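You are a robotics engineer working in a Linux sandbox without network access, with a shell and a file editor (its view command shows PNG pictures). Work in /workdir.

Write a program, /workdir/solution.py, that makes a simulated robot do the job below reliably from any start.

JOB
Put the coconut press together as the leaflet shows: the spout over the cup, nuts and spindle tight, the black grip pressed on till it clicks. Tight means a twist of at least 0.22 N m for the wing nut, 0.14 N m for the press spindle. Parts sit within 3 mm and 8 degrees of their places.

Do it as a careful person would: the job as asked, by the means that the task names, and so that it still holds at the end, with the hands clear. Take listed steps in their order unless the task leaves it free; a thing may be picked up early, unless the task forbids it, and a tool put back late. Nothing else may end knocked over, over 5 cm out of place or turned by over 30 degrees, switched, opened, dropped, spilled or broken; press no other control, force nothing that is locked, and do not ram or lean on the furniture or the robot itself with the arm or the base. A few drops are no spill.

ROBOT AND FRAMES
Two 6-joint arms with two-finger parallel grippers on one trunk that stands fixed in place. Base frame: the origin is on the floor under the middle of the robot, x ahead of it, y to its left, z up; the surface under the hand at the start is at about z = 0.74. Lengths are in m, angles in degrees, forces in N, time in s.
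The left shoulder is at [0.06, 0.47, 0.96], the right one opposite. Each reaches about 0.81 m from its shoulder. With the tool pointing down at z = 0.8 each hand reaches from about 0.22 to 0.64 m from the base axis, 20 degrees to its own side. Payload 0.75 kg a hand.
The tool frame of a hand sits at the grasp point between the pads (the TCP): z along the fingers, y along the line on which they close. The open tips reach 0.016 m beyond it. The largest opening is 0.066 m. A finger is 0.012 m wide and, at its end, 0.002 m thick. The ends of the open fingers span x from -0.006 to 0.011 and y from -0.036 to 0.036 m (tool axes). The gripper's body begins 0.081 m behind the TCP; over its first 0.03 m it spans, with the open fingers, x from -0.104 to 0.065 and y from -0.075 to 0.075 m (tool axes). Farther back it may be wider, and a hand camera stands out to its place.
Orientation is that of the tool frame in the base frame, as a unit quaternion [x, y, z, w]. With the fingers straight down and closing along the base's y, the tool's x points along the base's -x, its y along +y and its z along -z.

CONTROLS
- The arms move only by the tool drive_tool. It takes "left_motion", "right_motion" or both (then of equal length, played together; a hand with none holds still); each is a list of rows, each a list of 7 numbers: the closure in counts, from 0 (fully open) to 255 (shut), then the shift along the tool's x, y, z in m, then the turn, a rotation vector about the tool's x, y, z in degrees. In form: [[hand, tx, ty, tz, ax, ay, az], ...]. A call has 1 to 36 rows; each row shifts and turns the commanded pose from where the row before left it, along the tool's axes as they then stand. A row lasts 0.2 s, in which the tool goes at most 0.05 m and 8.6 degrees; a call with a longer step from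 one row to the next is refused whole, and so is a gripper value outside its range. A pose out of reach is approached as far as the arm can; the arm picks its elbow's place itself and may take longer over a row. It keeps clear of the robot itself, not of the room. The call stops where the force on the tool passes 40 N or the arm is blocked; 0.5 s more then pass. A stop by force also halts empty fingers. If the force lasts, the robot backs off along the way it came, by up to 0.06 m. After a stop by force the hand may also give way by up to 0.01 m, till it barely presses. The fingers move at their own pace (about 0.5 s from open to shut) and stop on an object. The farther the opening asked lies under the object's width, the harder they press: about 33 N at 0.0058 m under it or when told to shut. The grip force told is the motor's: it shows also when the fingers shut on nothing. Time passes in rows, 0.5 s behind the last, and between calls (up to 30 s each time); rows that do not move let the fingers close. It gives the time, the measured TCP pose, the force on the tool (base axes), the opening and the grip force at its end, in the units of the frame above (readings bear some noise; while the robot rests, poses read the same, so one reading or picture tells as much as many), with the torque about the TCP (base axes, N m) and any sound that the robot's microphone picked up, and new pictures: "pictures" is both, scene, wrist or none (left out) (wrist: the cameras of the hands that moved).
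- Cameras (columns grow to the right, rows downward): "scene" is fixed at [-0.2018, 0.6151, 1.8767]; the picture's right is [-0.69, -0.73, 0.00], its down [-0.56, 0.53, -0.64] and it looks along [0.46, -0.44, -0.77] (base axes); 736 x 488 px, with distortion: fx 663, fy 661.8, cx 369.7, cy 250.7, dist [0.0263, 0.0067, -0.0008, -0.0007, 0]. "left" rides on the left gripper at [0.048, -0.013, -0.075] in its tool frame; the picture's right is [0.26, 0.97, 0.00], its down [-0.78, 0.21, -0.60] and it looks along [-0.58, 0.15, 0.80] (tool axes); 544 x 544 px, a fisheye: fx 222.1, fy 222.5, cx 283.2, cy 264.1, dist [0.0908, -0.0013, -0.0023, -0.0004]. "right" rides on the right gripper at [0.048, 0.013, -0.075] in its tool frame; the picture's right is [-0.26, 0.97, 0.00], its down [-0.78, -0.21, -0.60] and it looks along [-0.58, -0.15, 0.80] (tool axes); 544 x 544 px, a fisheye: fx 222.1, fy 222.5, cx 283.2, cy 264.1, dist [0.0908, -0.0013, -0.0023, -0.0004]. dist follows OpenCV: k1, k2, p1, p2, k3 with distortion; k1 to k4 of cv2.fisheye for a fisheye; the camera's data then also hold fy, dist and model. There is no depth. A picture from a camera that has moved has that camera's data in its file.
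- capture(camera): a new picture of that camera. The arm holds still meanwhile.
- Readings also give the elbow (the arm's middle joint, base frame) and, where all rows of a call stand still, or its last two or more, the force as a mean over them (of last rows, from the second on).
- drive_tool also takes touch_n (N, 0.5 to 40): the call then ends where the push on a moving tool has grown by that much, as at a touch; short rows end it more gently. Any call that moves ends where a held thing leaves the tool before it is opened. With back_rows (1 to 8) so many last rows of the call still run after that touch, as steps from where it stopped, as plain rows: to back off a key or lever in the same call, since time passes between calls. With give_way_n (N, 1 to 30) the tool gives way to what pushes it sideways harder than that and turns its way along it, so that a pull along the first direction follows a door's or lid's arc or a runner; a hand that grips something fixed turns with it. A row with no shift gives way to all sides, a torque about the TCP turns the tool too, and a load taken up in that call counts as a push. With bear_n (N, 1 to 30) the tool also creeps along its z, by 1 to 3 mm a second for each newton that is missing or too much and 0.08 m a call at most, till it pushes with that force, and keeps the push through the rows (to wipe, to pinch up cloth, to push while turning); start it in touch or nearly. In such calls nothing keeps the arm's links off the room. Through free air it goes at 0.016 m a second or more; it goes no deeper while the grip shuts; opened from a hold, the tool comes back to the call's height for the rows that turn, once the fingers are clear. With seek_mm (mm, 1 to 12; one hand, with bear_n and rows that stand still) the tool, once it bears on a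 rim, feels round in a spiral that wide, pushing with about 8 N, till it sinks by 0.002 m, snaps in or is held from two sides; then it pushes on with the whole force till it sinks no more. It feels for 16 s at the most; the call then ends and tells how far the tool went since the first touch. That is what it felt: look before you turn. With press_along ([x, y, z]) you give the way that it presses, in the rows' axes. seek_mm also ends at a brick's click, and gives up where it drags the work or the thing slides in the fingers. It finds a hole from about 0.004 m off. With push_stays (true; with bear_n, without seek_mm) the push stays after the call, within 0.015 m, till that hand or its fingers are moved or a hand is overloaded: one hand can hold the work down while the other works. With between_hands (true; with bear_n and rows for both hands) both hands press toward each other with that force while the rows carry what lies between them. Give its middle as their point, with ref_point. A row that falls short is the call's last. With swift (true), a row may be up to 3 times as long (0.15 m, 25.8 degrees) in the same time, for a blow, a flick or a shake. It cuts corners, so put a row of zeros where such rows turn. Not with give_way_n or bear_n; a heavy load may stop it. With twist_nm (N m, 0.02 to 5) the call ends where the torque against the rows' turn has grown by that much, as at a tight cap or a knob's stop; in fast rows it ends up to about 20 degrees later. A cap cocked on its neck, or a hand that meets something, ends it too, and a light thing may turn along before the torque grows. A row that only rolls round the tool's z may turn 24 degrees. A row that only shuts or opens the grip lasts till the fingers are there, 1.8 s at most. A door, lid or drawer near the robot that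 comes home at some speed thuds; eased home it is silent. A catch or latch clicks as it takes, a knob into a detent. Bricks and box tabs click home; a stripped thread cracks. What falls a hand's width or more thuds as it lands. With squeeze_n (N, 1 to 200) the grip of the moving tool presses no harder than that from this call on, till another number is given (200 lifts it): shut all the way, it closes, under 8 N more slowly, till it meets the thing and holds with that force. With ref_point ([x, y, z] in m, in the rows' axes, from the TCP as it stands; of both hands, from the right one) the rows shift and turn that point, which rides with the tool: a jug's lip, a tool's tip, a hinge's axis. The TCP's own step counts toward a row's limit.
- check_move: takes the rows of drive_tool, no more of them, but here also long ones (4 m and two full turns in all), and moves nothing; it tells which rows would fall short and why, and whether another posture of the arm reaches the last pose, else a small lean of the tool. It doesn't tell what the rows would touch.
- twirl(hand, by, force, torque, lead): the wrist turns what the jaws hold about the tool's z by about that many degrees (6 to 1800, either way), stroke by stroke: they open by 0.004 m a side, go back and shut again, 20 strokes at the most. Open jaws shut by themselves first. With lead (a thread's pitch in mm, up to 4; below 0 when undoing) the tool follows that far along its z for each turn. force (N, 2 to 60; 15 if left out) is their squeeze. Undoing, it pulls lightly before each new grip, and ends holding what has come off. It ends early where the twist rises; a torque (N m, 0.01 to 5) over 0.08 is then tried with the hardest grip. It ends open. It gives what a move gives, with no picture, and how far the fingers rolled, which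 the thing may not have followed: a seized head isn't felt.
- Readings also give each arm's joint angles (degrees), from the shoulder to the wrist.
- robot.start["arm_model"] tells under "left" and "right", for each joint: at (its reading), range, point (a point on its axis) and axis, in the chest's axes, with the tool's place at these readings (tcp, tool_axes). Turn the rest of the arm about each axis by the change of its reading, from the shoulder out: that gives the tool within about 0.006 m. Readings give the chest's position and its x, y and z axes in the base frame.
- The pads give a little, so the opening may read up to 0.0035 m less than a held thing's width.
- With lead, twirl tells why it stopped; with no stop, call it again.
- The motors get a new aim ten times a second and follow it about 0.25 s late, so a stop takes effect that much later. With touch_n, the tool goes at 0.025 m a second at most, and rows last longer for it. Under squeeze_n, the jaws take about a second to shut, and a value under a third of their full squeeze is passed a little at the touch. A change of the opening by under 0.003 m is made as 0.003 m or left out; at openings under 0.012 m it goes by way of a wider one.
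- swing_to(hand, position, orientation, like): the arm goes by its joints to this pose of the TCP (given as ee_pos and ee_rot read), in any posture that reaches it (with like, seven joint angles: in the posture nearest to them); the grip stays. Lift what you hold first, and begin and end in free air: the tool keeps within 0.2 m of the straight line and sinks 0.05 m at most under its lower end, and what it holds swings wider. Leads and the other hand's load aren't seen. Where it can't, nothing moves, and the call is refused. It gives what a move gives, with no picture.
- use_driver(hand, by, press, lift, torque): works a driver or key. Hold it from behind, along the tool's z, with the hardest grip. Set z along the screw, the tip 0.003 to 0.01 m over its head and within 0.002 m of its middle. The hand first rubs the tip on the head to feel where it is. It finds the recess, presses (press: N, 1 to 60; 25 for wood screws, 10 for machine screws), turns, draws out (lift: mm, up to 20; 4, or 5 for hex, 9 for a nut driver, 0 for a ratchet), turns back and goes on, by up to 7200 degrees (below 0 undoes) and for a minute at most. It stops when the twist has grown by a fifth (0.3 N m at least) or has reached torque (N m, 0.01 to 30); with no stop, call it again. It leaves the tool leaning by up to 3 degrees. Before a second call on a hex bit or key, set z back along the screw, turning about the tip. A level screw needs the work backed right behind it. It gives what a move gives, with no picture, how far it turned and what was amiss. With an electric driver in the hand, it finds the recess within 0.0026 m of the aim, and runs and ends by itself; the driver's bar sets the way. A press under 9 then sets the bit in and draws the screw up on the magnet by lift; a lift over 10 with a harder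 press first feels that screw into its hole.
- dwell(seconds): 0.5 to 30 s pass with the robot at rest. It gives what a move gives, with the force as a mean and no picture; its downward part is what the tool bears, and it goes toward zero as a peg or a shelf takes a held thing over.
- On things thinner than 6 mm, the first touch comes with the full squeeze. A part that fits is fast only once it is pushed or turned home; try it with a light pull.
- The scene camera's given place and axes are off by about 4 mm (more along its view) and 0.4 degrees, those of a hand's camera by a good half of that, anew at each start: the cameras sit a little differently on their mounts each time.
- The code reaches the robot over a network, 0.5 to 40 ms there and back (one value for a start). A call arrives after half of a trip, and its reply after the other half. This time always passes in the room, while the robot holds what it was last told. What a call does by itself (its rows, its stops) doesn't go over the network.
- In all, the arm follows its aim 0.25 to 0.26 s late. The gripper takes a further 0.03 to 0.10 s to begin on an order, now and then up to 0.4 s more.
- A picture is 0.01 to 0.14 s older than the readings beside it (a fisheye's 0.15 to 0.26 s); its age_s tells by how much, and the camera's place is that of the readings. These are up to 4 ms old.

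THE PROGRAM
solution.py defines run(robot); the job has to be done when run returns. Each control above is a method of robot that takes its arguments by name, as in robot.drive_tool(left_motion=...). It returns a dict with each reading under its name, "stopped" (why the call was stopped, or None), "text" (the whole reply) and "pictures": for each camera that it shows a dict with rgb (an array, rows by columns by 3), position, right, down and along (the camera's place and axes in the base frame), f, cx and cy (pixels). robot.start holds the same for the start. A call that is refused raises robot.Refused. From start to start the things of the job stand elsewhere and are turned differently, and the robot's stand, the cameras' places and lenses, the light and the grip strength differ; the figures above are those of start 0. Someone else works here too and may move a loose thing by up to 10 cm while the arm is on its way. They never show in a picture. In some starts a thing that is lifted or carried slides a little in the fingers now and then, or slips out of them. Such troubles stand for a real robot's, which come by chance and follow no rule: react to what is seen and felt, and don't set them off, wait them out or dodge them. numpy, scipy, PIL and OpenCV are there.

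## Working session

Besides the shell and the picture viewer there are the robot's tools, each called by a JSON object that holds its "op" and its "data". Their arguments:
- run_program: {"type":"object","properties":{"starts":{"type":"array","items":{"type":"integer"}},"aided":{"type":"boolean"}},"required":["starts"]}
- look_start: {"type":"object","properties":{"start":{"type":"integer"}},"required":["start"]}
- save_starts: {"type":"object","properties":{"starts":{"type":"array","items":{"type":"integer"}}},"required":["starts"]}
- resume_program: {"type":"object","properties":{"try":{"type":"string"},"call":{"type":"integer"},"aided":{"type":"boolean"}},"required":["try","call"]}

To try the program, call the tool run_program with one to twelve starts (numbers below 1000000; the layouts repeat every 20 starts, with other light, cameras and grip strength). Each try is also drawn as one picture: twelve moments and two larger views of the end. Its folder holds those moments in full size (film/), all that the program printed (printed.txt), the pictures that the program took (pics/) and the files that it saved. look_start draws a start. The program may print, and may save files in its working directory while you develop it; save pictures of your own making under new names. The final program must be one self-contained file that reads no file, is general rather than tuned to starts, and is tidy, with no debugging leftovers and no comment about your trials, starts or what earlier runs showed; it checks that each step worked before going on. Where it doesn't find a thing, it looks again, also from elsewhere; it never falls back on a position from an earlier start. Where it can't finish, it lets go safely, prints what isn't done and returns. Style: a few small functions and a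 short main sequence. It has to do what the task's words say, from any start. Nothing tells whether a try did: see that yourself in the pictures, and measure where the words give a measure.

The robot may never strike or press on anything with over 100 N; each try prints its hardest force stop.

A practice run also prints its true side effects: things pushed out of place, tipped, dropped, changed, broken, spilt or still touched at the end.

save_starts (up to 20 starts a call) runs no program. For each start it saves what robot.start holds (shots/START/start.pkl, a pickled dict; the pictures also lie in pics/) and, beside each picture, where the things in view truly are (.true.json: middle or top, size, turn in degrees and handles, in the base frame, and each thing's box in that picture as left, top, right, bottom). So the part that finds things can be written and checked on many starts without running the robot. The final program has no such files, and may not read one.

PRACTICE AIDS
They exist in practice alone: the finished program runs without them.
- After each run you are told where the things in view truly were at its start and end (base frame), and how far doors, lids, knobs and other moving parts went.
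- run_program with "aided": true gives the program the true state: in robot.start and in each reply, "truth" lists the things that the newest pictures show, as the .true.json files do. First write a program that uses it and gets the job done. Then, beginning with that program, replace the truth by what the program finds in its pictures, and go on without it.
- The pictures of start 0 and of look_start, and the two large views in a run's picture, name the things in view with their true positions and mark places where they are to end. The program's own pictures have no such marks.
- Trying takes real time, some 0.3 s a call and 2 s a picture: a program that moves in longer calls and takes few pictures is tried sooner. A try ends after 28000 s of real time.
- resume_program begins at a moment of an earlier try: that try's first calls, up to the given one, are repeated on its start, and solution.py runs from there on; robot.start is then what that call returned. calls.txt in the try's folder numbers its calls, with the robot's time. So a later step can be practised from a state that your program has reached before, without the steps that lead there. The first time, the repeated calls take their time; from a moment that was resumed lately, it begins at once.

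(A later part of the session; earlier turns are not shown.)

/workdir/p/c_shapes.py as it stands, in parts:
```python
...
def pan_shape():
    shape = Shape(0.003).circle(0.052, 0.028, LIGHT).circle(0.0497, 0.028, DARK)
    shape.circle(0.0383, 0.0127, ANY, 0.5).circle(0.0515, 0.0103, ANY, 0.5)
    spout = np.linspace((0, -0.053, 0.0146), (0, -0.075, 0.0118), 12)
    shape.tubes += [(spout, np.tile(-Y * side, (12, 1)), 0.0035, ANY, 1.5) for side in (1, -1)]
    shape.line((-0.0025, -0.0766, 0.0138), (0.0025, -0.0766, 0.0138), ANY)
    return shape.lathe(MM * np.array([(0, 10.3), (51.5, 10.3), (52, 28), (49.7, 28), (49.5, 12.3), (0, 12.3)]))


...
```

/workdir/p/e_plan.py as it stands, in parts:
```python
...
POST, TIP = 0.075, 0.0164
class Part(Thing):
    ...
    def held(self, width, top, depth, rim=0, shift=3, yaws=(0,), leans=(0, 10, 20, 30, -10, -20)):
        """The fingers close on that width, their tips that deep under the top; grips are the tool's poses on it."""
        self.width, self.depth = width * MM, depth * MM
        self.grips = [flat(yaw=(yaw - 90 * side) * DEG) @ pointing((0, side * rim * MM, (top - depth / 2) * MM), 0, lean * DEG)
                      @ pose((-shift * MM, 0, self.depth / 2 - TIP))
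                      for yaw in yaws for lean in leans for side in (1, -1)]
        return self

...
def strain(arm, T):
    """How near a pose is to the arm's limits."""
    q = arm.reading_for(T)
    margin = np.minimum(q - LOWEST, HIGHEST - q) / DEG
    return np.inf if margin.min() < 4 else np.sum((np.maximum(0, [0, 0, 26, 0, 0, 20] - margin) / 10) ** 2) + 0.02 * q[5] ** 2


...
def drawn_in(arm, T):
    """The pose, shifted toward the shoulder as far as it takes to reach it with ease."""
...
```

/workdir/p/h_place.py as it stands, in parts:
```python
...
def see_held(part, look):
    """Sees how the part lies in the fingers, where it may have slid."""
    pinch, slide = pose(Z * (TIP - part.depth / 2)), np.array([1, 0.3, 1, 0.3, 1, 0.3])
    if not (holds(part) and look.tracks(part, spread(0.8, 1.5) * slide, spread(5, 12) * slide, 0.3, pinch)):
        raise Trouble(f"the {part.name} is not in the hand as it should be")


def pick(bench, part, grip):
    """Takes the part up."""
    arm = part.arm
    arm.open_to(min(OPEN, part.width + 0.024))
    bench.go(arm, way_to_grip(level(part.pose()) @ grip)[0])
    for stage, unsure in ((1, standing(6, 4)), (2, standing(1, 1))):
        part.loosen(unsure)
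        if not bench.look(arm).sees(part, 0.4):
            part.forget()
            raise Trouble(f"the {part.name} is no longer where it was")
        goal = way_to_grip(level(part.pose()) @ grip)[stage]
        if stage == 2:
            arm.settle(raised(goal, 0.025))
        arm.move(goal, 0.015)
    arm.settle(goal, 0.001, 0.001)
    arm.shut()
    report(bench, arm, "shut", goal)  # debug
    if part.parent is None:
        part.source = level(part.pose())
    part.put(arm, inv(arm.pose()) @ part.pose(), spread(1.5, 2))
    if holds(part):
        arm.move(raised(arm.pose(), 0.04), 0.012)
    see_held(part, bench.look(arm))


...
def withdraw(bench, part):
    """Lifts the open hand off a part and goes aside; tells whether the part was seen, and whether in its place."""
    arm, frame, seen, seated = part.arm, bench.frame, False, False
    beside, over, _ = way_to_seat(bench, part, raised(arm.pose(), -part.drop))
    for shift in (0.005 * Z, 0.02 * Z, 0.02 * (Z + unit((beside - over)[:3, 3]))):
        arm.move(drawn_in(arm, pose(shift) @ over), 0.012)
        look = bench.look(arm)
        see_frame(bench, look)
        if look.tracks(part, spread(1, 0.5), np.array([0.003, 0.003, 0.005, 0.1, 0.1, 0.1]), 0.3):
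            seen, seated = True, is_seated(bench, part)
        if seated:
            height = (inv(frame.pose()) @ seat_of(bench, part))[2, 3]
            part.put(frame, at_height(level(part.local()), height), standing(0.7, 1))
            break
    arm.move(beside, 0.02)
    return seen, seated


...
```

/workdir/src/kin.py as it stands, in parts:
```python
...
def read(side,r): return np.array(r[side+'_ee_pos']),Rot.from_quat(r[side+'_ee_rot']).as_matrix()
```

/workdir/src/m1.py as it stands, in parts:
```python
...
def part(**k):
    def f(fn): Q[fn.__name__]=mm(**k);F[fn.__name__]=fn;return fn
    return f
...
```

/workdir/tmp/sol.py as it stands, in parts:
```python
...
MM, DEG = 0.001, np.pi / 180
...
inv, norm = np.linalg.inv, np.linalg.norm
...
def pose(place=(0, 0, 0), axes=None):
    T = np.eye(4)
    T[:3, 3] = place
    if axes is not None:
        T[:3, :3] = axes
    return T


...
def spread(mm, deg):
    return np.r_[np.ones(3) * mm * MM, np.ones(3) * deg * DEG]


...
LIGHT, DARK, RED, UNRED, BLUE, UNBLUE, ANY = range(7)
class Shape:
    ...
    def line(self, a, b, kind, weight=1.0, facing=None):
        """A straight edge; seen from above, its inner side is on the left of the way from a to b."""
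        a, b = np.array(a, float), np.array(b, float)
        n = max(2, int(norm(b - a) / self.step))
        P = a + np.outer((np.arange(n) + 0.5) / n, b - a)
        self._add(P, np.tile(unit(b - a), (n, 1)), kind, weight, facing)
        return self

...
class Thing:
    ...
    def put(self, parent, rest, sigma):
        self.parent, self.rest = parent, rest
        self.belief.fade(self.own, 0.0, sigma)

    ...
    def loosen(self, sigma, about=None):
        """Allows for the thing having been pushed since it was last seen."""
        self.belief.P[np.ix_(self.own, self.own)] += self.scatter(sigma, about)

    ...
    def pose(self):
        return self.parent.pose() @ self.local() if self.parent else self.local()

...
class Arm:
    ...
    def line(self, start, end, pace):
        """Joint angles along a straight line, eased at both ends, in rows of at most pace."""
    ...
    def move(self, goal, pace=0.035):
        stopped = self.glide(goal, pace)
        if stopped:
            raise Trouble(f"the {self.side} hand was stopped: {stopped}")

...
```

```bash
cd /workdir; ./show.sh 028_start36 200 | grep -B24 -A3 "RETRY" | cut -c1-150; python3 - <<'E'
s=open('p/c_shapes.py').read()
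s=s.replace('''    spout = np.linspace((0, -0.053, 0.0146), (0, -0.075, 0.0118), 12)
    shape.tubes += [(spout, np.tile(-Y * side, (12, 1)), 0.0035, ANY, 1.5) for side in (1, -1)]
    shape.line((-0.0025, -0.0766, 0.0138), (0.0025, -0.0766, 0.0138), ANY)''','''    spout = np.linspace((0, -0.053, 0.0155), (0, -0.075, 0.0142), 12)
    shape.tubes += [(spout, np.tile(-Y * side, (12, 1)), 0.005, UNRED, 3) for side in (1, -1)]
    shape.line((-0.0025, -0.0787, 0.0138), (0.0025, -0.0787, 0.0138), ANY)''')
open('p/c_shapes.py','w').write(s)
s=open('p/e_plan.py').read()
s=s.replace('''        self.width, self.depth = width * MM, depth * MM
''','''        self.width, self.depth, self.pinch = width * MM, depth * MM, pose(Z * (TIP - depth * MM / 2))
''').replace('''                      @ pose((-shift * MM, 0, self.depth / 2 - TIP))
''','''                      @ pose(-shift * MM * X) @ inv(self.pinch)
''')
s=s.replace("return np.inf if margin.min() < 4 else np.sum(","return np.inf if np.any(margin < [4, 4, 4, 4, 4, 10]) else np.sum(")
open('p/e_plan.py','w').write(s)
s=open('p/h_place.py').read()
s=s.replace('''    pinch, slide = pose(Z * (TIP - part.depth / 2)), np.array([1, 0.3, 1, 0.3, 1, 0.3])
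''','''    slide = np.array([1, 0.3, 1, 0.3, 1, 0.3])
''').replace("* slide, 0.3, pinch))","* slide, 0.3, part.pinch))")
s=s.replace('''    part.put(arm, inv(arm.pose()) @ part.pose(), spread(1.5, 2))
''','''    part.put(arm, inv(arm.pose()) @ part.pose(), spread(0.5, 1))
    part.loosen(np.array([0.5, 1.5, 1, 2, 2, 3]) * spread(1, 1), part.pinch)
''')
s=s.replace("    arm.move(beside, 0.02)\n","    arm.move(drawn_in(arm, beside), 0.02)\n")
open('p/h_place.py','w').write(s)
E
grep -n "def see_held" -A6 p/h_place.py
```

```text
 #411 sees frame True 0.83/0.18 moved [-0.06 0.05 -0.19] | err [ 4. -6.2 0.1] tilt 0.2 true 0
 #413 sees cross bar True 0.72/0.93 moved [ 0.08 -0.02 0.05] | err [ 2.6 -6. 1.1] tilt 0.6 true 1
 #413 sees frame True 0.83/0.17 moved [ 0.35 -0.17 0.09] | err [ 4.4 -6.4 0.2] tilt 0.2 true 0
 hover [ 0.24 0.15 32.66] tilt 0.2
 sink [ 0.24 0.15 32.66] [ 3. 6. -1.3]
 sink [ 0.12 -0.52 31.59] [-0.4 -0.9 -1.4]
 sink [ 0.1 -0.69 31.91] [-1.8 -3.7 -2.8]
 sink [ 0.61 0.08 30.58] [ 0.4 1. -1.2]
 sink [-0.75 -1.45 26.62] [1.6 2.1 0.1]
 sink [-0.3 -0.74 20.63] [-2.9 -4.9 -1.9]
 #423 sees cross bar True 0.73/0.93 moved [-0.01 0.05 -0.1 ] | err [ 2.8 -5.7 0.2] tilt 1.2 true 2
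 #423 sees frame True 0.79/0.18 moved [-0.1 -0.04 -0.15] | err [ 4.3 -6.4 0.1] tilt 0.2 true 0
 down to 22.0: [-0.18 -0.46 21.25] tilt 1.2 ('TRUE', [0.329, -0.017, 0.944], -32.0, 2, [0.936, 0.951])
 sink [ 0.15 0.12 13.58] [1.7 2.3 6.8]
 sink [ 0.22 0.04 13.45] [-2.9 -5.7 6.6]
 sink [ 0.32 0.18 13.43] [-2.2 -4.2 10.2]
 sink [-0.14 -0.72 13.45] [-1.4 -2. 2.1]
 sink [ 0.37 0.23 13.22] [-1.7 -3.3 13.4]
 sink [ 0.25 0.07 13.35] [-2.8 -3.8 6. ]
 sink [ 0.54 0.33 13.16] [-2.4 -4.2 18.4]
 sink [ 0.44 0.33 13.36] [-1.1 -1.6 11.7]
 #432 sees cross bar True 0.71/0.91 moved [-0.07 0.04 0.11] | err [ 2.4 -5.9 -0.5] tilt 0.4 true 1
 #432 sees frame True 0.68/0.23 moved [-0.32 -0.05 -0.09] | err [ 3.9 -6.4 0. ] tilt 0.2 true 0
 down to 2.0: [ 0.87 0.33 13.59] tilt 0.5 ('TRUE', [0.33, -0.016, 0.936], -32.0, 1, [0.929, 0.943])
 RETRY insert
 #434 sees cross bar True 0.74/0.93 moved [ 0.1 -0.04 -0.05] | err [ 2.5 -6.5 0.4] tilt 1.8 true 2
 #434 sees frame True 0.77/0.19 moved [ 0.14 -0.29 -0.07] | err [ 4.1 -6.7 -0.1] tilt 0.2 true 0
 #436 sees cross bar True 0.75/0.93 moved [ 0.01 -0.01 0.05] | err [ 2.8 -5.9 0.9] tilt 1.4 true 2
55:def see_held(part, look):
56-    """Sees how the part lies in the fingers, where it may have slid."""
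57-    slide = np.array([1, 0.3, 1, 0.3, 1, 0.3])
58-    if not (holds(part) and look.tracks(part, spread(0.8, 1.5) * slide, spread(5, 12) * slide, 0.3, part.pinch)):
59-        raise Trouble(f"the {part.name} is not in the hand as it should be")
60-
61-
```

```bash
cd /workdir && ls && wc -l p/*.py
```

```text
build.py
dev.py
mkck.py
off.py
p
pics
runs
shots
show.sh
solution.py
src
start0
tmp
   119 p/a_geometry.py
   295 p/b_vision.py
   137 p/c_shapes.py
   313 p/d_world.py
   102 p/e_plan.py
   129 p/f_bench.py
   137 p/g_frame.py
   239 p/h_place.py
    83 p/i_screw.py
    56 p/x1.py
    57 p/x10.py
    34 p/x11.py
    24 p/x12.py
     7 p/x13.py
    19 p/x2.py
    11 p/x3.py
    51 p/x4.py
    36 p/x5.py
     8 p/x6.py
     5 p/x7.py
    31 p/x8.py
    47 p/x9.py
    60 p/y_main.py
   148 p/zz_debug.py
  2148 total
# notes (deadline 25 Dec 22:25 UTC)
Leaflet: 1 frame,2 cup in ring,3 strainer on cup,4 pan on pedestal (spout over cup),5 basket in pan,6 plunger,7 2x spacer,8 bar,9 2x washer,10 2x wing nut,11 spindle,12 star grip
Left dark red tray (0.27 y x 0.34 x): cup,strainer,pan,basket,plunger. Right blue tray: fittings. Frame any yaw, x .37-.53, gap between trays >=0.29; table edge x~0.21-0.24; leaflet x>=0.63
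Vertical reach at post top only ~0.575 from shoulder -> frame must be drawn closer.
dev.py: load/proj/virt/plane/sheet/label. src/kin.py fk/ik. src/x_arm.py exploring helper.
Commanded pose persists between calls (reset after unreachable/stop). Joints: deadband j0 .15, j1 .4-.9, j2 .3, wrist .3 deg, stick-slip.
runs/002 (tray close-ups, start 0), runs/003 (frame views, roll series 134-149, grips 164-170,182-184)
src/vis.py: View, Shape (edges+occluders), Fit (edge fit). src/models.py: finger_outline (mount calibration; tip x -1.1..8.8, z 16.4, inner face slopes 5.7deg), finger_bulk. dev.bundle() refines shape params. dev.pairs(run) maps pics->log entries; dev.mount_of.
Frame (own axes, x along .2): plate h 8, pedestal r28 top z71 at y=+30, posts x=+-75.7 y=30 (foot r11.6 z14, lower r7 to z134, upper r4 to 204), ring y=-54 r 26..28 z~14. Reading error smooth (joint offsets ~2deg wrist), repeatable .4mm.
```

```bash
cd /workdir && cat p/a_*.py p/b_*.py p/c_*.py
```

```text
"""Assembles the coconut press with two arms, guided by the hand cameras.

Every thing is a small edge model that is fitted to the pictures. One Kalman filter holds the things' poses
together with the errors of the arms' readings, so that each picture also calibrates the arm that took it.
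"""
import cv2
import numpy as np
from scipy.linalg import block_diag
from scipy.ndimage import maximum_filter
from scipy.signal import fftconvolve
from scipy.spatial import ConvexHull
from scipy.spatial.transform import Rotation

X, Y, Z = np.eye(3)
MM, DEG = 0.001, np.pi / 180
TABLE = 0.74
inv, norm = np.linalg.inv, np.linalg.norm


class Trouble(Exception):
    """A step has not worked."""


# ---------------------------------------------------------------- poses

def turn(vector):
    return cv2.Rodrigues(np.asarray(vector, float))[0]


def pose(place=(0, 0, 0), axes=None):
    T = np.eye(4)
    T[:3, 3] = place
    if axes is not None:
        T[:3, :3] = axes
    return T


def flat(x=0.0, y=0.0, z=0.0, yaw=0.0):
    return pose((x, y, z), turn(Z * yaw))


def turns(step, whole=2 * np.pi):
    """Turns about the upright; a step of 0 stands for a round thing."""
    return [flat(yaw=yaw) for yaw in np.arange(0, max(whole - 1e-6, 1e-6), step or 15 * DEG)]


def raised(T, height):
    return pose(Z * height) @ T


def apply(T, points):
    return np.asarray(points, float) @ T[:3, :3].T + T[:3, 3]


def nudge(T, d):
    """T shifted and turned by the six numbers d, in its own axes."""
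    return T @ pose(d[:3], turn(d[3:]))


def between(A, B):
    """The six numbers by which A has to be nudged to give B."""
    D = inv(A) @ B
    return np.r_[D[:3, 3], Rotation.from_matrix(D[:3, :3]).as_rotvec()]


def yaw_of(T):
    return np.arctan2(T[1, 0] - T[0, 1], T[0, 0] + T[1, 1])


def tilt_of(T):
    return np.arccos(min(1.0, abs(T[2, 2])))


def wrapped(angle, period=2 * np.pi):
    return (angle + period / 2) % period - period / 2


def unit(v):
    return v / (norm(v, axis=-1, keepdims=True) + 1e-12)


def spread(mm, deg):
    return np.r_[np.ones(3) * mm * MM, np.ones(3) * deg * DEG]


def pointing(place, yaw=0.0, lean=0.0):
    """A tool pose: fingers down, the camera facing along yaw, the tips leaning that way by lean."""
    return pose(place, turn(Z * yaw) @ turn(Y * (np.pi - lean)))


# ---------------------------------------------------------------- the arms' links

UPPER, FORE, HAND, BEND = 0.30594, 0.3, 0.1997, np.arctan2(0.06, 0.3)
LOWEST, HIGHEST = np.radians([[-170, -100, 24, -170, 8, -170], [170, 66, 174, 170, 122, 170]])


def tool_at(shoulder, q):
    base = turn(Z * q[0])
    forearm = base @ turn(Y * (q[1] + q[2]))
    axes = forearm @ turn(Z * q[3]) @ turn(Y * q[4]) @ turn(Z * q[5])
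    return pose(shoulder + base @ turn(Y * (q[1] + BEND))[:, 2] * UPPER + forearm[:, 2] * FORE + axes[:, 2] * HAND, axes)


def point_slope(q, point):
    """How a point that rides with the tool moves with each joint."""
    return np.array([apply(tool_at(0, q + d) - tool_at(0, q), point) for d in 1e-6 * np.eye(6)]).T / 1e-6


def joints_for(shoulder, T):
    """The joint angles for a tool pose; the elbow comes out straight where the pose is too far."""
    wrist = T[:3, 3] - T[:3, 2] * HAND - shoulder
    bend = np.arccos(min(1.0, (wrist @ wrist - UPPER ** 2 - FORE ** 2) / (2 * UPPER * FORE)))
    waist = np.arctan2(wrist[1], wrist[0])
    upper = np.arctan2(norm(wrist[:2]), wrist[2]) - np.arctan2(FORE * np.sin(bend), UPPER + FORE * np.cos(bend))
    M = (turn(Z * waist) @ turn(Y * (upper + bend))).T @ T[:3, :3]
    return np.array([waist, upper - BEND, bend + BEND, np.arctan2(M[1, 2], M[0, 2]),
                     np.arccos(np.clip(M[2, 2], -1, 1)), np.arctan2(M[2, 1], -M[2, 0])])


from a_geometry import *
# ---------------------------------------------------------------- pictures and edge models

class View:
    """One fisheye picture: its lens and its colour layers."""

    def __init__(self, pic):
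        self.pic = pic
        rgb = pic["rgb"].astype(np.float32)
        lum = rgb.mean(2)
        grey = (np.ptp(rgb, axis=2) < 0.3 * lum) & (lum > 70) & (rgb.max(2) < 245)
        white = np.median(rgb[grey] / lum[grey, None], 0) if grey.sum() > 500 else np.ones(3)
        self.rgb = rgb = (rgb / white).astype(np.float32)
        layers = np.dstack([rgb.mean(2), rgb[..., 0] - rgb[..., 1], rgb[..., 2] - rgb[..., 1]])
        self.layers = cv2.GaussianBlur(layers, (0, 0), 0.6)

    def pixels(self, Q):
        """Where points given in the camera's axes show."""
        pic, k = self.pic, self.pic["dist"]
        r = np.hypot(Q[..., 0], Q[..., 1]) + 1e-12
        a = np.arctan2(r, Q[..., 2])
        s = a * np.polyval([k[3], k[2], k[1], k[0], 1], a * a) / r
        return np.stack([pic["f"] * Q[..., 0] * s + pic["cx"], pic["fy"] * Q[..., 1] * s + pic["cy"]], -1)

    def inside(self, uv, margin=4):
        h, w = self.rgb.shape[:2]
        u, v = uv[..., 0], uv[..., 1]
        return ((np.hypot(u - self.pic["cx"], v - self.pic["cy"]) < 272 - margin)
                & (u > margin) & (v > margin) & (u < w - margin) & (v < min(h, 440) - margin))

    def at(self, image, uv):
        shape = uv.shape[:-1]
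        flat_uv = uv.reshape(-1, 2).astype(np.float32)
        count = len(flat_uv)
        grid = np.resize(flat_uv, (count // 1000 + 1, 1000, 2))
        out = cv2.remap(image, grid, None, cv2.INTER_CUBIC, borderMode=cv2.BORDER_REPLICATE)
        return out.reshape((-1,) + image.shape[2:])[:count].reshape(shape + image.shape[2:])


# An edge's kind says what is greater on its inner side than on its outer side.
LIGHT, DARK, RED, UNRED, BLUE, UNBLUE, ANY = range(7)


class Shape:
    """A rigid thing as edges to look for and solids that hide what lies behind them."""

    def __init__(self, step=0.003):
        self.step, self.fixed, self.walls, self.tubes, self.bands, self.hulls, self.creases = step, [], [], [], [], [], []

    def line(self, a, b, kind, weight=1.0, facing=None):
        """A straight edge; seen from above, its inner side is on the left of the way from a to b."""
        a, b = np.array(a, float), np.array(b, float)
        n = max(2, int(norm(b - a) / self.step))
        P = a + np.outer((np.arange(n) + 0.5) / n, b - a)
        self._add(P, np.tile(unit(b - a), (n, 1)), kind, weight, facing)
        return self

    def circle(self, r, z, kind, weight=1.0, at=(0, 0), facing=None):
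        n = max(16, int(2 * np.pi * r / self.step))
        a = (np.arange(n) + 0.5) * 2 * np.pi / n
        out = np.c_[np.cos(a), np.sin(a), 0 * a]
        self._add(out * r + [at[0], at[1], z], np.cross(Z, out), kind, weight, facing)
        return self

    def _add(self, P, T, kind, weight, facing):
        self.fixed.append((P, T, kind, weight, facing))

    def wall(self, r0, z0, r1, z1, kind, weight=1.0, at=(0, 0)):
        """The two outlines of an upright round wall."""
        self.walls.append((np.array([at[0], at[1], 0.0]), r0, z0, r1, z1, kind, weight))
        return self

    def lathe(self, profile, at=(0, 0)):
        self.bands += [(at[0], at[1], *a, *b) for a, b in zip(profile, profile[1:])]
        return self

    def box(self, low, high):
        return self.hull([(x, y, z) for x in (low[0], high[0]) for y in (low[1], high[1]) for z in (low[2], high[2])])

    def hull(self, corners, kind=None, pairs=()):
        """A convex solid; the edges between the given pairs of corners count where they are its outline."""
        corners = np.array(corners, float)
        self.hulls.append(ConvexHull(corners).equations)
        for i, j in pairs:
            n = max(2, int(norm(corners[j] - corners[i]) / self.step))
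            P = corners[i] + np.outer((np.arange(n) + 0.5) / n, corners[j] - corners[i])
            self.creases.append((P, corners, kind))
        return self

    def edges(self, eye):
        """Points, tangents, kinds and weights of the edges, for a camera at eye."""
        out = []
        for P, T, kind, weight, facing in self.fixed:
            keep = np.ones(len(P), bool)
            if facing is not None:
                keep = np.sum(unit(eye - P) * np.cross(T, Z), 1) * facing > (0.05 if facing > 0 else -0.05)
            out.append((P[keep], T[keep], kind, weight))
        for P, corners, kind in self.creases:
            way = unit(P[-1] - P[0])
            side = (corners - P[0]) @ unit(np.cross(way, eye - P[0]))
            if side.max() < 1e-4 or side.min() > -1e-4:
                out.append((P, np.tile(way * -np.sign(side.sum()), (len(P), 1)), kind, 1))
        for P, T, r, kind, weight in self.tubes:
            out.append((P + r * unit(np.cross(T, eye - P)), T, kind, weight))
        for c, r0, z0, r1, z1, kind, weight in self.walls:
            e, slope = eye - c, (r1 - r0) / (z1 - z0)
            cos = (r0 + slope * (e[2] - z0)) / (np.hypot(e[0], e[1]) + 1e-9)
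            if abs(cos) > 0.8:
                continue
            n = max(2, int((z1 - z0) / self.step))
            for side in (1, -1):
                a = np.arctan2(e[1], e[0]) + side * np.arccos(cos)
                way = np.array([np.cos(a), np.sin(a), 0])
                low, high = c + way * r0 + Z * z0, c + way * r1 + Z * z1
                P = low + np.outer((np.arange(n) + 0.5) / n, high - low)
                out.append((P, np.tile(side * unit(high - low), (n, 1)), kind, weight))
        return (np.vstack([o[0] for o in out]), np.vstack([o[1] for o in out]),
                np.concatenate([np.full(len(o[0]), o[2]) for o in out]),
                np.concatenate([np.full(len(o[0]), float(o[3])) for o in out]))

    def skin(self, step=0.01):
        """Points spread over the round solids and along the fixed edges."""
        points = [P[::int(step / self.step)] for P, *_ in self.fixed]
        for x, y, r0, z0, r1, z1 in self.bands:
            for r, z in np.linspace((r0, z0), (r1, z1), int(np.hypot(r1 - r0, z1 - z0) / step) + 2):
                a = np.linspace(0, 2 * np.pi, int(2 * np.pi * r / step) + 4)[1:]
                points.append(np.c_[x + r * np.cos(a), y + r * np.sin(a), z + 0 * a])
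        return np.vstack(points)

    def hides(self, eye, P, slack=0.002):
        """Which of the points P are hidden from eye by this thing."""
        D = P - eye
        last = 1 - slack / norm(D, axis=1)
        hidden = np.zeros(len(P), bool)
        with np.errstate(divide="ignore", invalid="ignore"):
            for faces in self.hulls:
                rate = D @ faces[:, :3].T
                t = -(faces[:, :3] @ eye + faces[:, 3] + 5e-5) / rate
                enter, leave = np.where(rate < 0, t, -np.inf).max(1), np.where(rate >= 0, t, np.inf).min(1)
                hidden |= (enter < leave) & (enter < last) & (leave > 0)
            for x, y, r0, z0, r1, z1 in self.bands:
                e = eye - [x, y, 0]
                if z0 == z1:
                    t = (z0 - e[2]) / D[:, 2]
                    r = np.hypot(e[0] + t * D[:, 0], e[1] + t * D[:, 1])
                    hidden |= (t > 0) & (t < last) & (r >= min(r0, r1)) & (r < max(r0, r1) - 1e-5)
                    continue
                slope = (r1 - r0) / (z1 - z0)
                r = r0 - 2e-5 + slope * (e[2] - z0)
                a = D[:, 0] ** 2 + D[:, 1] ** 2 - (slope * D[:, 2]) ** 2
                b = D[:, :2] @ e[:2] - r * slope * D[:, 2]
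                root = np.sqrt(b * b - a * (e[:2] @ e[:2] - r * r))
                for t in ((-b - root) / a, (-b + root) / a):
                    z = e[2] + t * D[:, 2]
                    hidden |= (t > 0) & (t < last) & (z > min(z0, z1)) & (z < max(z0, z1))
        return hidden


def visible_edges(view, shape, T, others=()):
    """The edges of a thing at T (camera's axes) that show beside the other things, and what share of it they are."""
    eye = inv(T)[:3, 3]
    P, tangent, kind, weight = shape.edges(eye)
    Q, facing = apply(T, P), ~shape.hides(eye, P)
    keep = facing & view.inside(view.pixels(Q))
    for other, place in others:
        back = inv(place)
        keep &= ~other.hides(back[:3, 3], apply(back, Q))
    return P[keep], tangent[keep], kind[keep], weight[keep], keep.sum() / max(1, facing.sum())


def edge_lines(view, T, P, tangent):
    """Pixels, outward normals and lengths in pixels for each metre of edge points."""
    uv = view.pixels(apply(T, P))
    way = (view.pixels(apply(T, P + 1e-5 * tangent)) - uv) / 1e-5
    length = norm(way, axis=-1)
    return uv, np.stack([-way[..., 1], way[..., 0]], -1) / length[..., None], length


def contrast(view, uv, normal, kind):
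    """How strongly the picture shows an edge of this kind at uv, relative to the light there."""
    a, b = view.at(view.layers, uv - 0.6 * normal), view.at(view.layers, uv + 0.6 * normal)
    d = a - b
    choices = [d[..., 0], -d[..., 0], d[..., 1], -d[..., 1], d[..., 2], -d[..., 2],
               np.sqrt(d[..., 0] ** 2 + 0.3 * d[..., 1] ** 2 + 0.3 * d[..., 2] ** 2)]
    return np.choose(np.broadcast_to(kind, d.shape[:-1]), choices), (a[..., 0] + b[..., 0]) / 2


def edge_candidates(view, uv, normal, kind, reach):
    """For each edge point the offsets along its normal at which the picture has such an edge, and their worth."""
    offsets = np.arange(-reach - 1, reach + 1.01, 0.5)
    along = np.c_[normal[:, 1], -normal[:, 0]]
    grid = uv[:, None, None] + offsets[:, None, None] * normal[:, None, None] + np.array([-1, 0, 1])[:, None] * along[:, None, None]
    c, lum = contrast(view, grid, normal[:, None, None], kind[:, None, None])
    c, lum = c.mean(2), lum.mean(2)
    left, mid, right = c[:, :-2], c[:, 1:-1], c[:, 2:]
    peak = (mid > left) & (mid >= right) & (mid > 1.5)
    strength = np.where(peak, mid / (lum[:, 1:-1] + 40), 0)
    place = offsets[1:-1] + 0.25 * (left - right) / np.minimum(left - 2 * mid + right, -1e-6)
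    best = np.argsort(-strength, 1)[:, :max(2, int(reach / 2.5))]
    strength = np.take_along_axis(strength, best, 1)
    return np.where(strength > 0, np.take_along_axis(place, best, 1), 1e3), strength ** 2 / (strength ** 2 + 0.05 ** 2)


class Fit:
    """The pose of a thing in the camera's axes, fitted to its edges near a guess."""

    def __init__(self, view, shape, guess, cov, others=(), riders=(), start=None):
        root = np.linalg.cholesky(cov)
        self.T, self.cov, self.score, self.shown = guess if start is None else start, cov, 0.0, 0.0
        for stage in range(0 if start is None else 1, 3):
            blockers = list(others) + [(s, self.T @ place) for s, place in riders]
            P, tangent, kind, weight, shown = visible_edges(view, shape, self.T, blockers)
            if len(P) < 8:
                return
            uv, normal, length = edge_lines(view, self.T, P, tangent)
            weight = weight * np.minimum(1, length * shape.step / 3)
            J = np.stack([np.sum((view.pixels(apply(nudge(self.T, d), P)) - uv) * normal, 1) / 1e-5
                          for d in 1e-5 * np.eye(6)], 1)
            A = J @ root
            now = np.linalg.solve(root, between(guess, self.T))
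            wide = np.clip(2.5 * np.percentile(norm(A, axis=1), 80), 3, 45)
            span = wide if stage == 0 else min(wide, 7 - 2 * stage)
            offset, worth = edge_candidates(view, uv, normal, kind, np.ceil(span))
            starts = self._starts(A, offset, worth, weight) if stage == 0 else np.zeros((1, 6))
            widths = [w for w in (8, 5, 3, 2, 1.5, 1, 0.8, 0.7, 0.7) if w <= max(1, span / 3)]
            step, match, hold = self._settle(A, offset, worth, weight, now, starts, widths)
            self.T = nudge(self.T, root @ step)
        self.score, self.shown = np.sum(weight * match) / weight.sum(), shown
        self.cov = root @ inv(np.eye(6) + A.T @ (hold[:, None] * A)) @ root.T

    def merit(self):
        """The score, lowered where only a part of the thing shows."""
        return self.score - 0.5 * (1 - self.shown) ** 2

    @staticmethod
    def _starts(A, offset, worth, weight):
        """The most promising of many poses spread as widely as the guess is unsure."""
        tries = np.random.default_rng(0).normal(size=(3000, 6))
        tries[0] = 0
        some = slice(None, None, len(A) // 150 + 1)
        width = np.clip(0.3 * np.median(norm(A, axis=1)), 0.8, 4)
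        miss = (offset[some] - (tries @ A[some].T)[..., None]).astype(np.float32)
        score = (worth[some] * np.exp(-0.5 * (miss / width) ** 2)).max(2) @ weight[some]
        return tries[np.argsort(-score)[:24]]

    @staticmethod
    def _settle(A, offset, worth, weight, now, steps, widths):
        trust = weight * min(1.0, 60 / weight.sum()) / 0.5 ** 2
        for width in widths:
            miss = offset - (steps @ A.T)[..., None]
            pull = worth / (1 + (miss / (1.5 * width)) ** 2) ** 2
            pick = pull.argmax(2)[..., None]
            match = np.take_along_axis(pull, pick, 2)[..., 0]
            aim = np.take_along_axis(np.broadcast_to(offset, miss.shape), pick, 2)[..., 0]
            hold = match * trust / max(1, width) ** 2
            H = np.einsum("kn,ni,nj->kij", hold, A, A, optimize=True) + np.eye(6)
            steps = np.linalg.solve(H, ((hold * aim) @ A - now)[..., None])[..., 0]
        best = np.argmax(match @ trust * 0.25 - 0.5 * np.sum((now + steps) ** 2, 1))
        return steps[best], match[best], hold[best]


def table_grid(xs, ys, z):
    return np.stack(np.meshgrid(xs, ys, [z], indexing="ij"), -1)[:, :, 0]


def likely_places(view, camera, shape, foot, region, yaws, cell):
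    """Scores and poses, the best first, at which the picture shows the upper edges of a shape standing at foot."""
    P, tangent, kind, weight = shape.edges(Z)
    shown = ~shape.hides(Z, P) & (abs(tangent[:, 2]) < 0.5)
    P, kind, weight = P[shown], kind[shown], weight[shown] / weight[shown].sum()
    spots, inward, levels = P @ [1, 1j, 0] / cell, tangent[shown] @ [1j, -1, 0], np.round(P[:, 2] / (3 * cell))
    rim = int(abs(spots).max()) + 2
    xs, ys = (np.arange(low - rim * cell, high + rim * cell, cell) for low, high in region)
    grid = table_grid(xs, ys, foot)
    score = np.zeros((len(yaws), len(xs) - 2 * rim, len(ys) - 2 * rim))
    for level, sort in set(zip(levels, kind)):
        here = (levels == level) & (kind == sort)
        uv = view.pixels(apply(inv(camera), grid + Z * P[here, 2].mean()))
        image = cv2.GaussianBlur(view.at(view.layers, uv), (0, 0), 0.7)
        dx, dy = np.gradient(image, axis=(0, 1))
        slope = (dx + 1j * dy) / (image[..., :1] + 40) * view.inside(uv)[..., None]
        if sort == ANY:
            power, field = 2, (slope ** 2).sum(2) / ((abs(slope) ** 2).sum(2) + 0.03 ** 2)
        else:
            power, field = 1, (-1) ** sort * slope[..., sort // 2] / np.hypot(abs(slope[..., sort // 2]), 0.03)
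        for layer, spin in zip(score, np.exp(1j * np.array(yaws))):
            at, kernel = np.round(spots[here] * spin), np.zeros((2 * rim + 1,) * 2, complex)
            index = rim - at.real.astype(int), rim - at.imag.astype(int)
            np.add.at(kernel, index, weight[here] * np.conj(inward[here] * spin) ** power)
            layer += fftconvolve(field, kernel, "valid").real
    peaks = np.argwhere(score == maximum_filter(score, (5, 7, 7), mode=("wrap", "nearest", "nearest")))
    peaks = peaks[np.argsort(-score[tuple(peaks.T)])]
    return [(score[k, i, j], flat(xs[i + rim], ys[j + rim], foot, yaws[k])) for k, i, j in peaks[:20]]


from b_vision import *
# ---------------------------------------------------------------- the things' shapes

def finger_outline(gap):
    shape = Shape(1.2 * MM)
    corners = MM * np.array([(8.8, 0.12, 16.4), (-1.1, 0.12, 16.4), (8.8, 1.76, 16.4), (-1.1, 1.76, 16.4),
                             (13.5, 3.2, -8.8), (13.9, 12.45, -8.8), (-24.2, 6.44, -48), (-24.2, 12, -48)])
    window = MM * np.array([(2.5, 2.0, -3), (-13.3, 6.4, -48), (10.6, 5.8, -42)])
    for side in (1, -1):
        shape.hull((corners + Y * gap / 2) * [1, side, 1], ANY, [(0, 1), (0, 2), (0, 4), (2, 5), (1, 6)])
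        apex, *feet = (window + Y * gap / 2) * [1, side, 1]
        for foot in feet:
            shape.line(apex, foot, ANY, 0.6)
    return shape


def finger_bulk(gap):
    shape = Shape()
    blade = [(9.7, -0.7, 17), (-2, -0.7, 17), (9.7, 2.6, 17), (-2, 2.6, 17),
             (20, 5, -34), (20, 25, -34), (-26, 5.6, -50), (-26, 14, -50)]
    knuckle = [(x, y, z) for y in (5.5, 25) for x, z in ((19, -33), (25, -44), (26, -56), (-24, -50), (-24, -75), (24, -75))]
    for side in (1, -1):
        for part in (blade, knuckle):
            shape.hull((np.array(part) * MM + Y * gap / 2) * [1, side, 1])
    return shape


def frame_shape():
    shape = Shape(0.003)
    corners = np.array([[-1, -1], [1, -1], [1, 1], [-1, 1], [-1, -1]]) * [0.1, 0.09]
    for a, b in zip(corners, corners[1:]):
        shape.line([*a, 0.0092], [*b, 0.0092], RED, facing=-1).line([*a, 0.0063], [*b, 0.0063], RED, facing=1)
    shape.circle(0.0277, 0.0722, LIGHT, at=(0, 0.03)).lathe([(0, 0.0722), (0.0277, 0.0722), (0.0285, 0)], (0, 0.03))
    shape.step = 0.0015
    for at in ((-0.075, 0.03), (0.075, 0.03)):
        shape.circle(0.01125, 0.0155, UNRED, at=at).circle(0.0071, 0.1348, LIGHT, at=at).circle(0.00306, 0.204, LIGHT, at=at)
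        shape.wall(0.0069, 0.016, 0.0069, 0.134, ANY, 0.5, at).wall(0.0039, 0.135, 0.0039, 0.202, ANY, 0.5, at)
        shape.lathe(MM * np.array([(0, 204), (3.06, 204), (3.9, 202), (3.9, 134.8), (7.1, 134.8), (6.9, 0)]), at)
    shape.circle(0.0268, 0.0168, DARK, at=(0, -0.053), facing=-1).circle(0.028, 0.0168, LIGHT, at=(0, -0.053), facing=1)
    shape.step = 0.003
    return shape


def tray_shape(kind):
    shape, points, tangents = Shape(0.005), [], []
    arc = (np.arange(7) + 0.5) / 7 * np.pi / 2
    for quarter in range(4):
        u, v = (0.114, 0.149) if quarter % 2 == 0 else (0.149, 0.114)
        t, axes = np.arange(0.0025 - v, v, 0.005), turn(Z * quarter * np.pi / 2)
        points += [np.c_[u + 0.018 + 0 * t, t, 0.014 + 0 * t] @ axes.T,
                   np.c_[u + 0.018 * np.cos(arc), v + 0.018 * np.sin(arc), 0.014 + 0 * arc] @ axes.T]
        tangents += [np.tile(Y, (len(t), 1)) @ axes.T, np.c_[-np.sin(arc), np.cos(arc), 0 * arc] @ axes.T]
    shape.tubes.append((np.vstack(points), np.vstack(tangents), 0.003, kind, 1))
    return shape


def vessel(outer, inner, height, floor, step):
    shape = Shape(step).circle(outer, height, LIGHT).circle(inner, height, DARK).circle(inner, floor, ANY, 0.5)
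    shape.wall(outer, 0, outer, height, ANY, 0.7).circle(outer, 0.0005, ANY, 0.7)
    return shape.lathe([(outer, 0), (outer, height), (inner, height), (inner, floor), (0, floor)])


def strainer_shape():
    shape = Shape(0.002).circle(0.0266, 0.024, LIGHT).circle(0.0243, 0.024, DARK)
    shape.circle(0.0194, 0.0156, DARK).circle(0.0194, 0.003, LIGHT, 0.5)
    return shape.lathe(MM * np.array([(21, 0), (21, 15), (26.6, 24), (24.3, 24), (19.4, 15.6), (19.4, 3), (0, 3)]))


def pan_shape():
    shape = Shape(0.003).circle(0.052, 0.028, LIGHT).circle(0.0497, 0.028, DARK)
    shape.circle(0.0383, 0.0127, ANY, 0.5).circle(0.0515, 0.0103, ANY, 0.5)
    spout = np.linspace((0, -0.053, 0.0155), (0, -0.075, 0.0142), 12)
    shape.tubes += [(spout, np.tile(-Y * side, (12, 1)), 0.005, UNRED, 3) for side in (1, -1)]
    shape.line((-0.0025, -0.0787, 0.0138), (0.0025, -0.0787, 0.0138), ANY)
    return shape.lathe(MM * np.array([(0, 10.3), (51.5, 10.3), (52, 28), (49.7, 28), (49.5, 12.3), (0, 12.3)]))


def plunger_shape():
    shape = Shape(0.002).circle(0.032, 0.006, LIGHT).circle(0.0085, 0.038, ANY).circle(0.0085, 0.006, ANY)
    shape.wall(0.0085, 0.006, 0.0085, 0.038, ANY)
    return shape.lathe(MM * np.array([(32, 0), (32, 6), (8.5, 6), (8.5, 38), (0, 38)]))


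def spacer_shape():
    shape = Shape(0.0015).circle(0.0093, 0.04, ANY).circle(0.0046, 0.0394, DARK).circle(0.0093, 0, DARK)
    shape.wall(0.0093, 0, 0.0093, 0.04, DARK)
    return shape.lathe(MM * np.array([(9.3, 0), (9.3, 40), (6, 40), (4.6, 39.4)]))


def bar_shape():
    shape = Shape(0.003)
    corners = np.array([[-1, -1], [1, -1], [1, 1], [-1, 1], [-1, -1]]) * [0.094, 0.015]
    for a, b in zip(corners, corners[1:]):
        shape.line([*a, 0.014], [*b, 0.014], ANY)
    shape.step = 0.0015
    for x, radius in ((-0.075, 0.00465), (0, 0.0065), (0.075, 0.00465)):
        shape.circle(radius, 0.014, DARK, at=(x, 0))
    shape.step = 0.003
    return shape.box((-0.094, -0.015, 0), (0.094, 0.015, 0.014))


def washer_shape():
    shape = Shape(0.0015).circle(0.0127, 0.004, UNBLUE).circle(0.00455, 0.004, BLUE).circle(0.0127, 0, DARK, 0.5, facing=1)
    return shape.lathe([(0.0127, 0), (0.0127, 0.004), (0.0045, 0.004)])


def nut_shape():
    shape = Shape(0.001).circle(0.0083, 0.0116, LIGHT).circle(0.0046, 0.0116, DARK)
    shape.circle(0.0082, 0.0005, ANY, 0.5, facing=1).wall(0.0082, 0, 0.0083, 0.0116, ANY, 0.5)
    wing = [(5.7, 11.6), (11.7, 22), (19.5, 22), (20.1, 11.7), (11.9, 3), (8, 2.3)]
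    for side in (1, -1):
        faces = [MM * np.array([(side * x, y, z) for x, z in wing]) for y in (-1.6, 1.6)]
        for face in faces:
            for a, b, weight in zip(face, face[1:], (1, 1, 0.5, 0.5, 0.5)):
                shape.line(a, b, ANY, weight)
        shape.line(faces[0][2], faces[1][2], ANY).hull(np.vstack(faces))
    return shape.lathe([(0.0082, 0), (0.0083, 0.0116), (0.0046, 0.0116)])


def spindle_shape():
    shape = Shape(0.0015).circle(0.0146, 0.047, UNBLUE, facing=-1).circle(0.0146, 0.028, UNBLUE, facing=1)
    shape.circle(0.0034, 0.06, ANY).circle(0.0048, 0.0493, ANY).circle(0.0132, 0.0493, ANY, 0.5, facing=1)
    shape.wall(0.0146, 0.028, 0.0146, 0.047, UNBLUE).wall(0.0048, 0.0493, 0.0048, 0.058, ANY)
    return shape.lathe(MM * np.array([(14.6, 28), (14.6, 47), (13.2, 49.3), (4.8, 49.3), (4.8, 58.5), (3.4, 60), (0, 60)]))


def star_shape():
    def outline(a, z):
        radius = 0.0246 - 0.0019 * np.cos(6 * a)
        return np.c_[radius * np.cos(a), radius * np.sin(a), z + 0 * a]

    shape, a = Shape(0.002), (np.arange(78) + 0.5) / 78 * 2 * np.pi
    for z, facing in ((0.0265, -1), (0.0158, 1)):
        shape.fixed.append((outline(a, z), unit(outline(a + 1e-4, z) - outline(a, z)), DARK, 1, facing))
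    return shape.lathe(MM * np.array([(10, 0), (10, 16), (20, 16), (20, 26.5), (0, 26.5)]))
```

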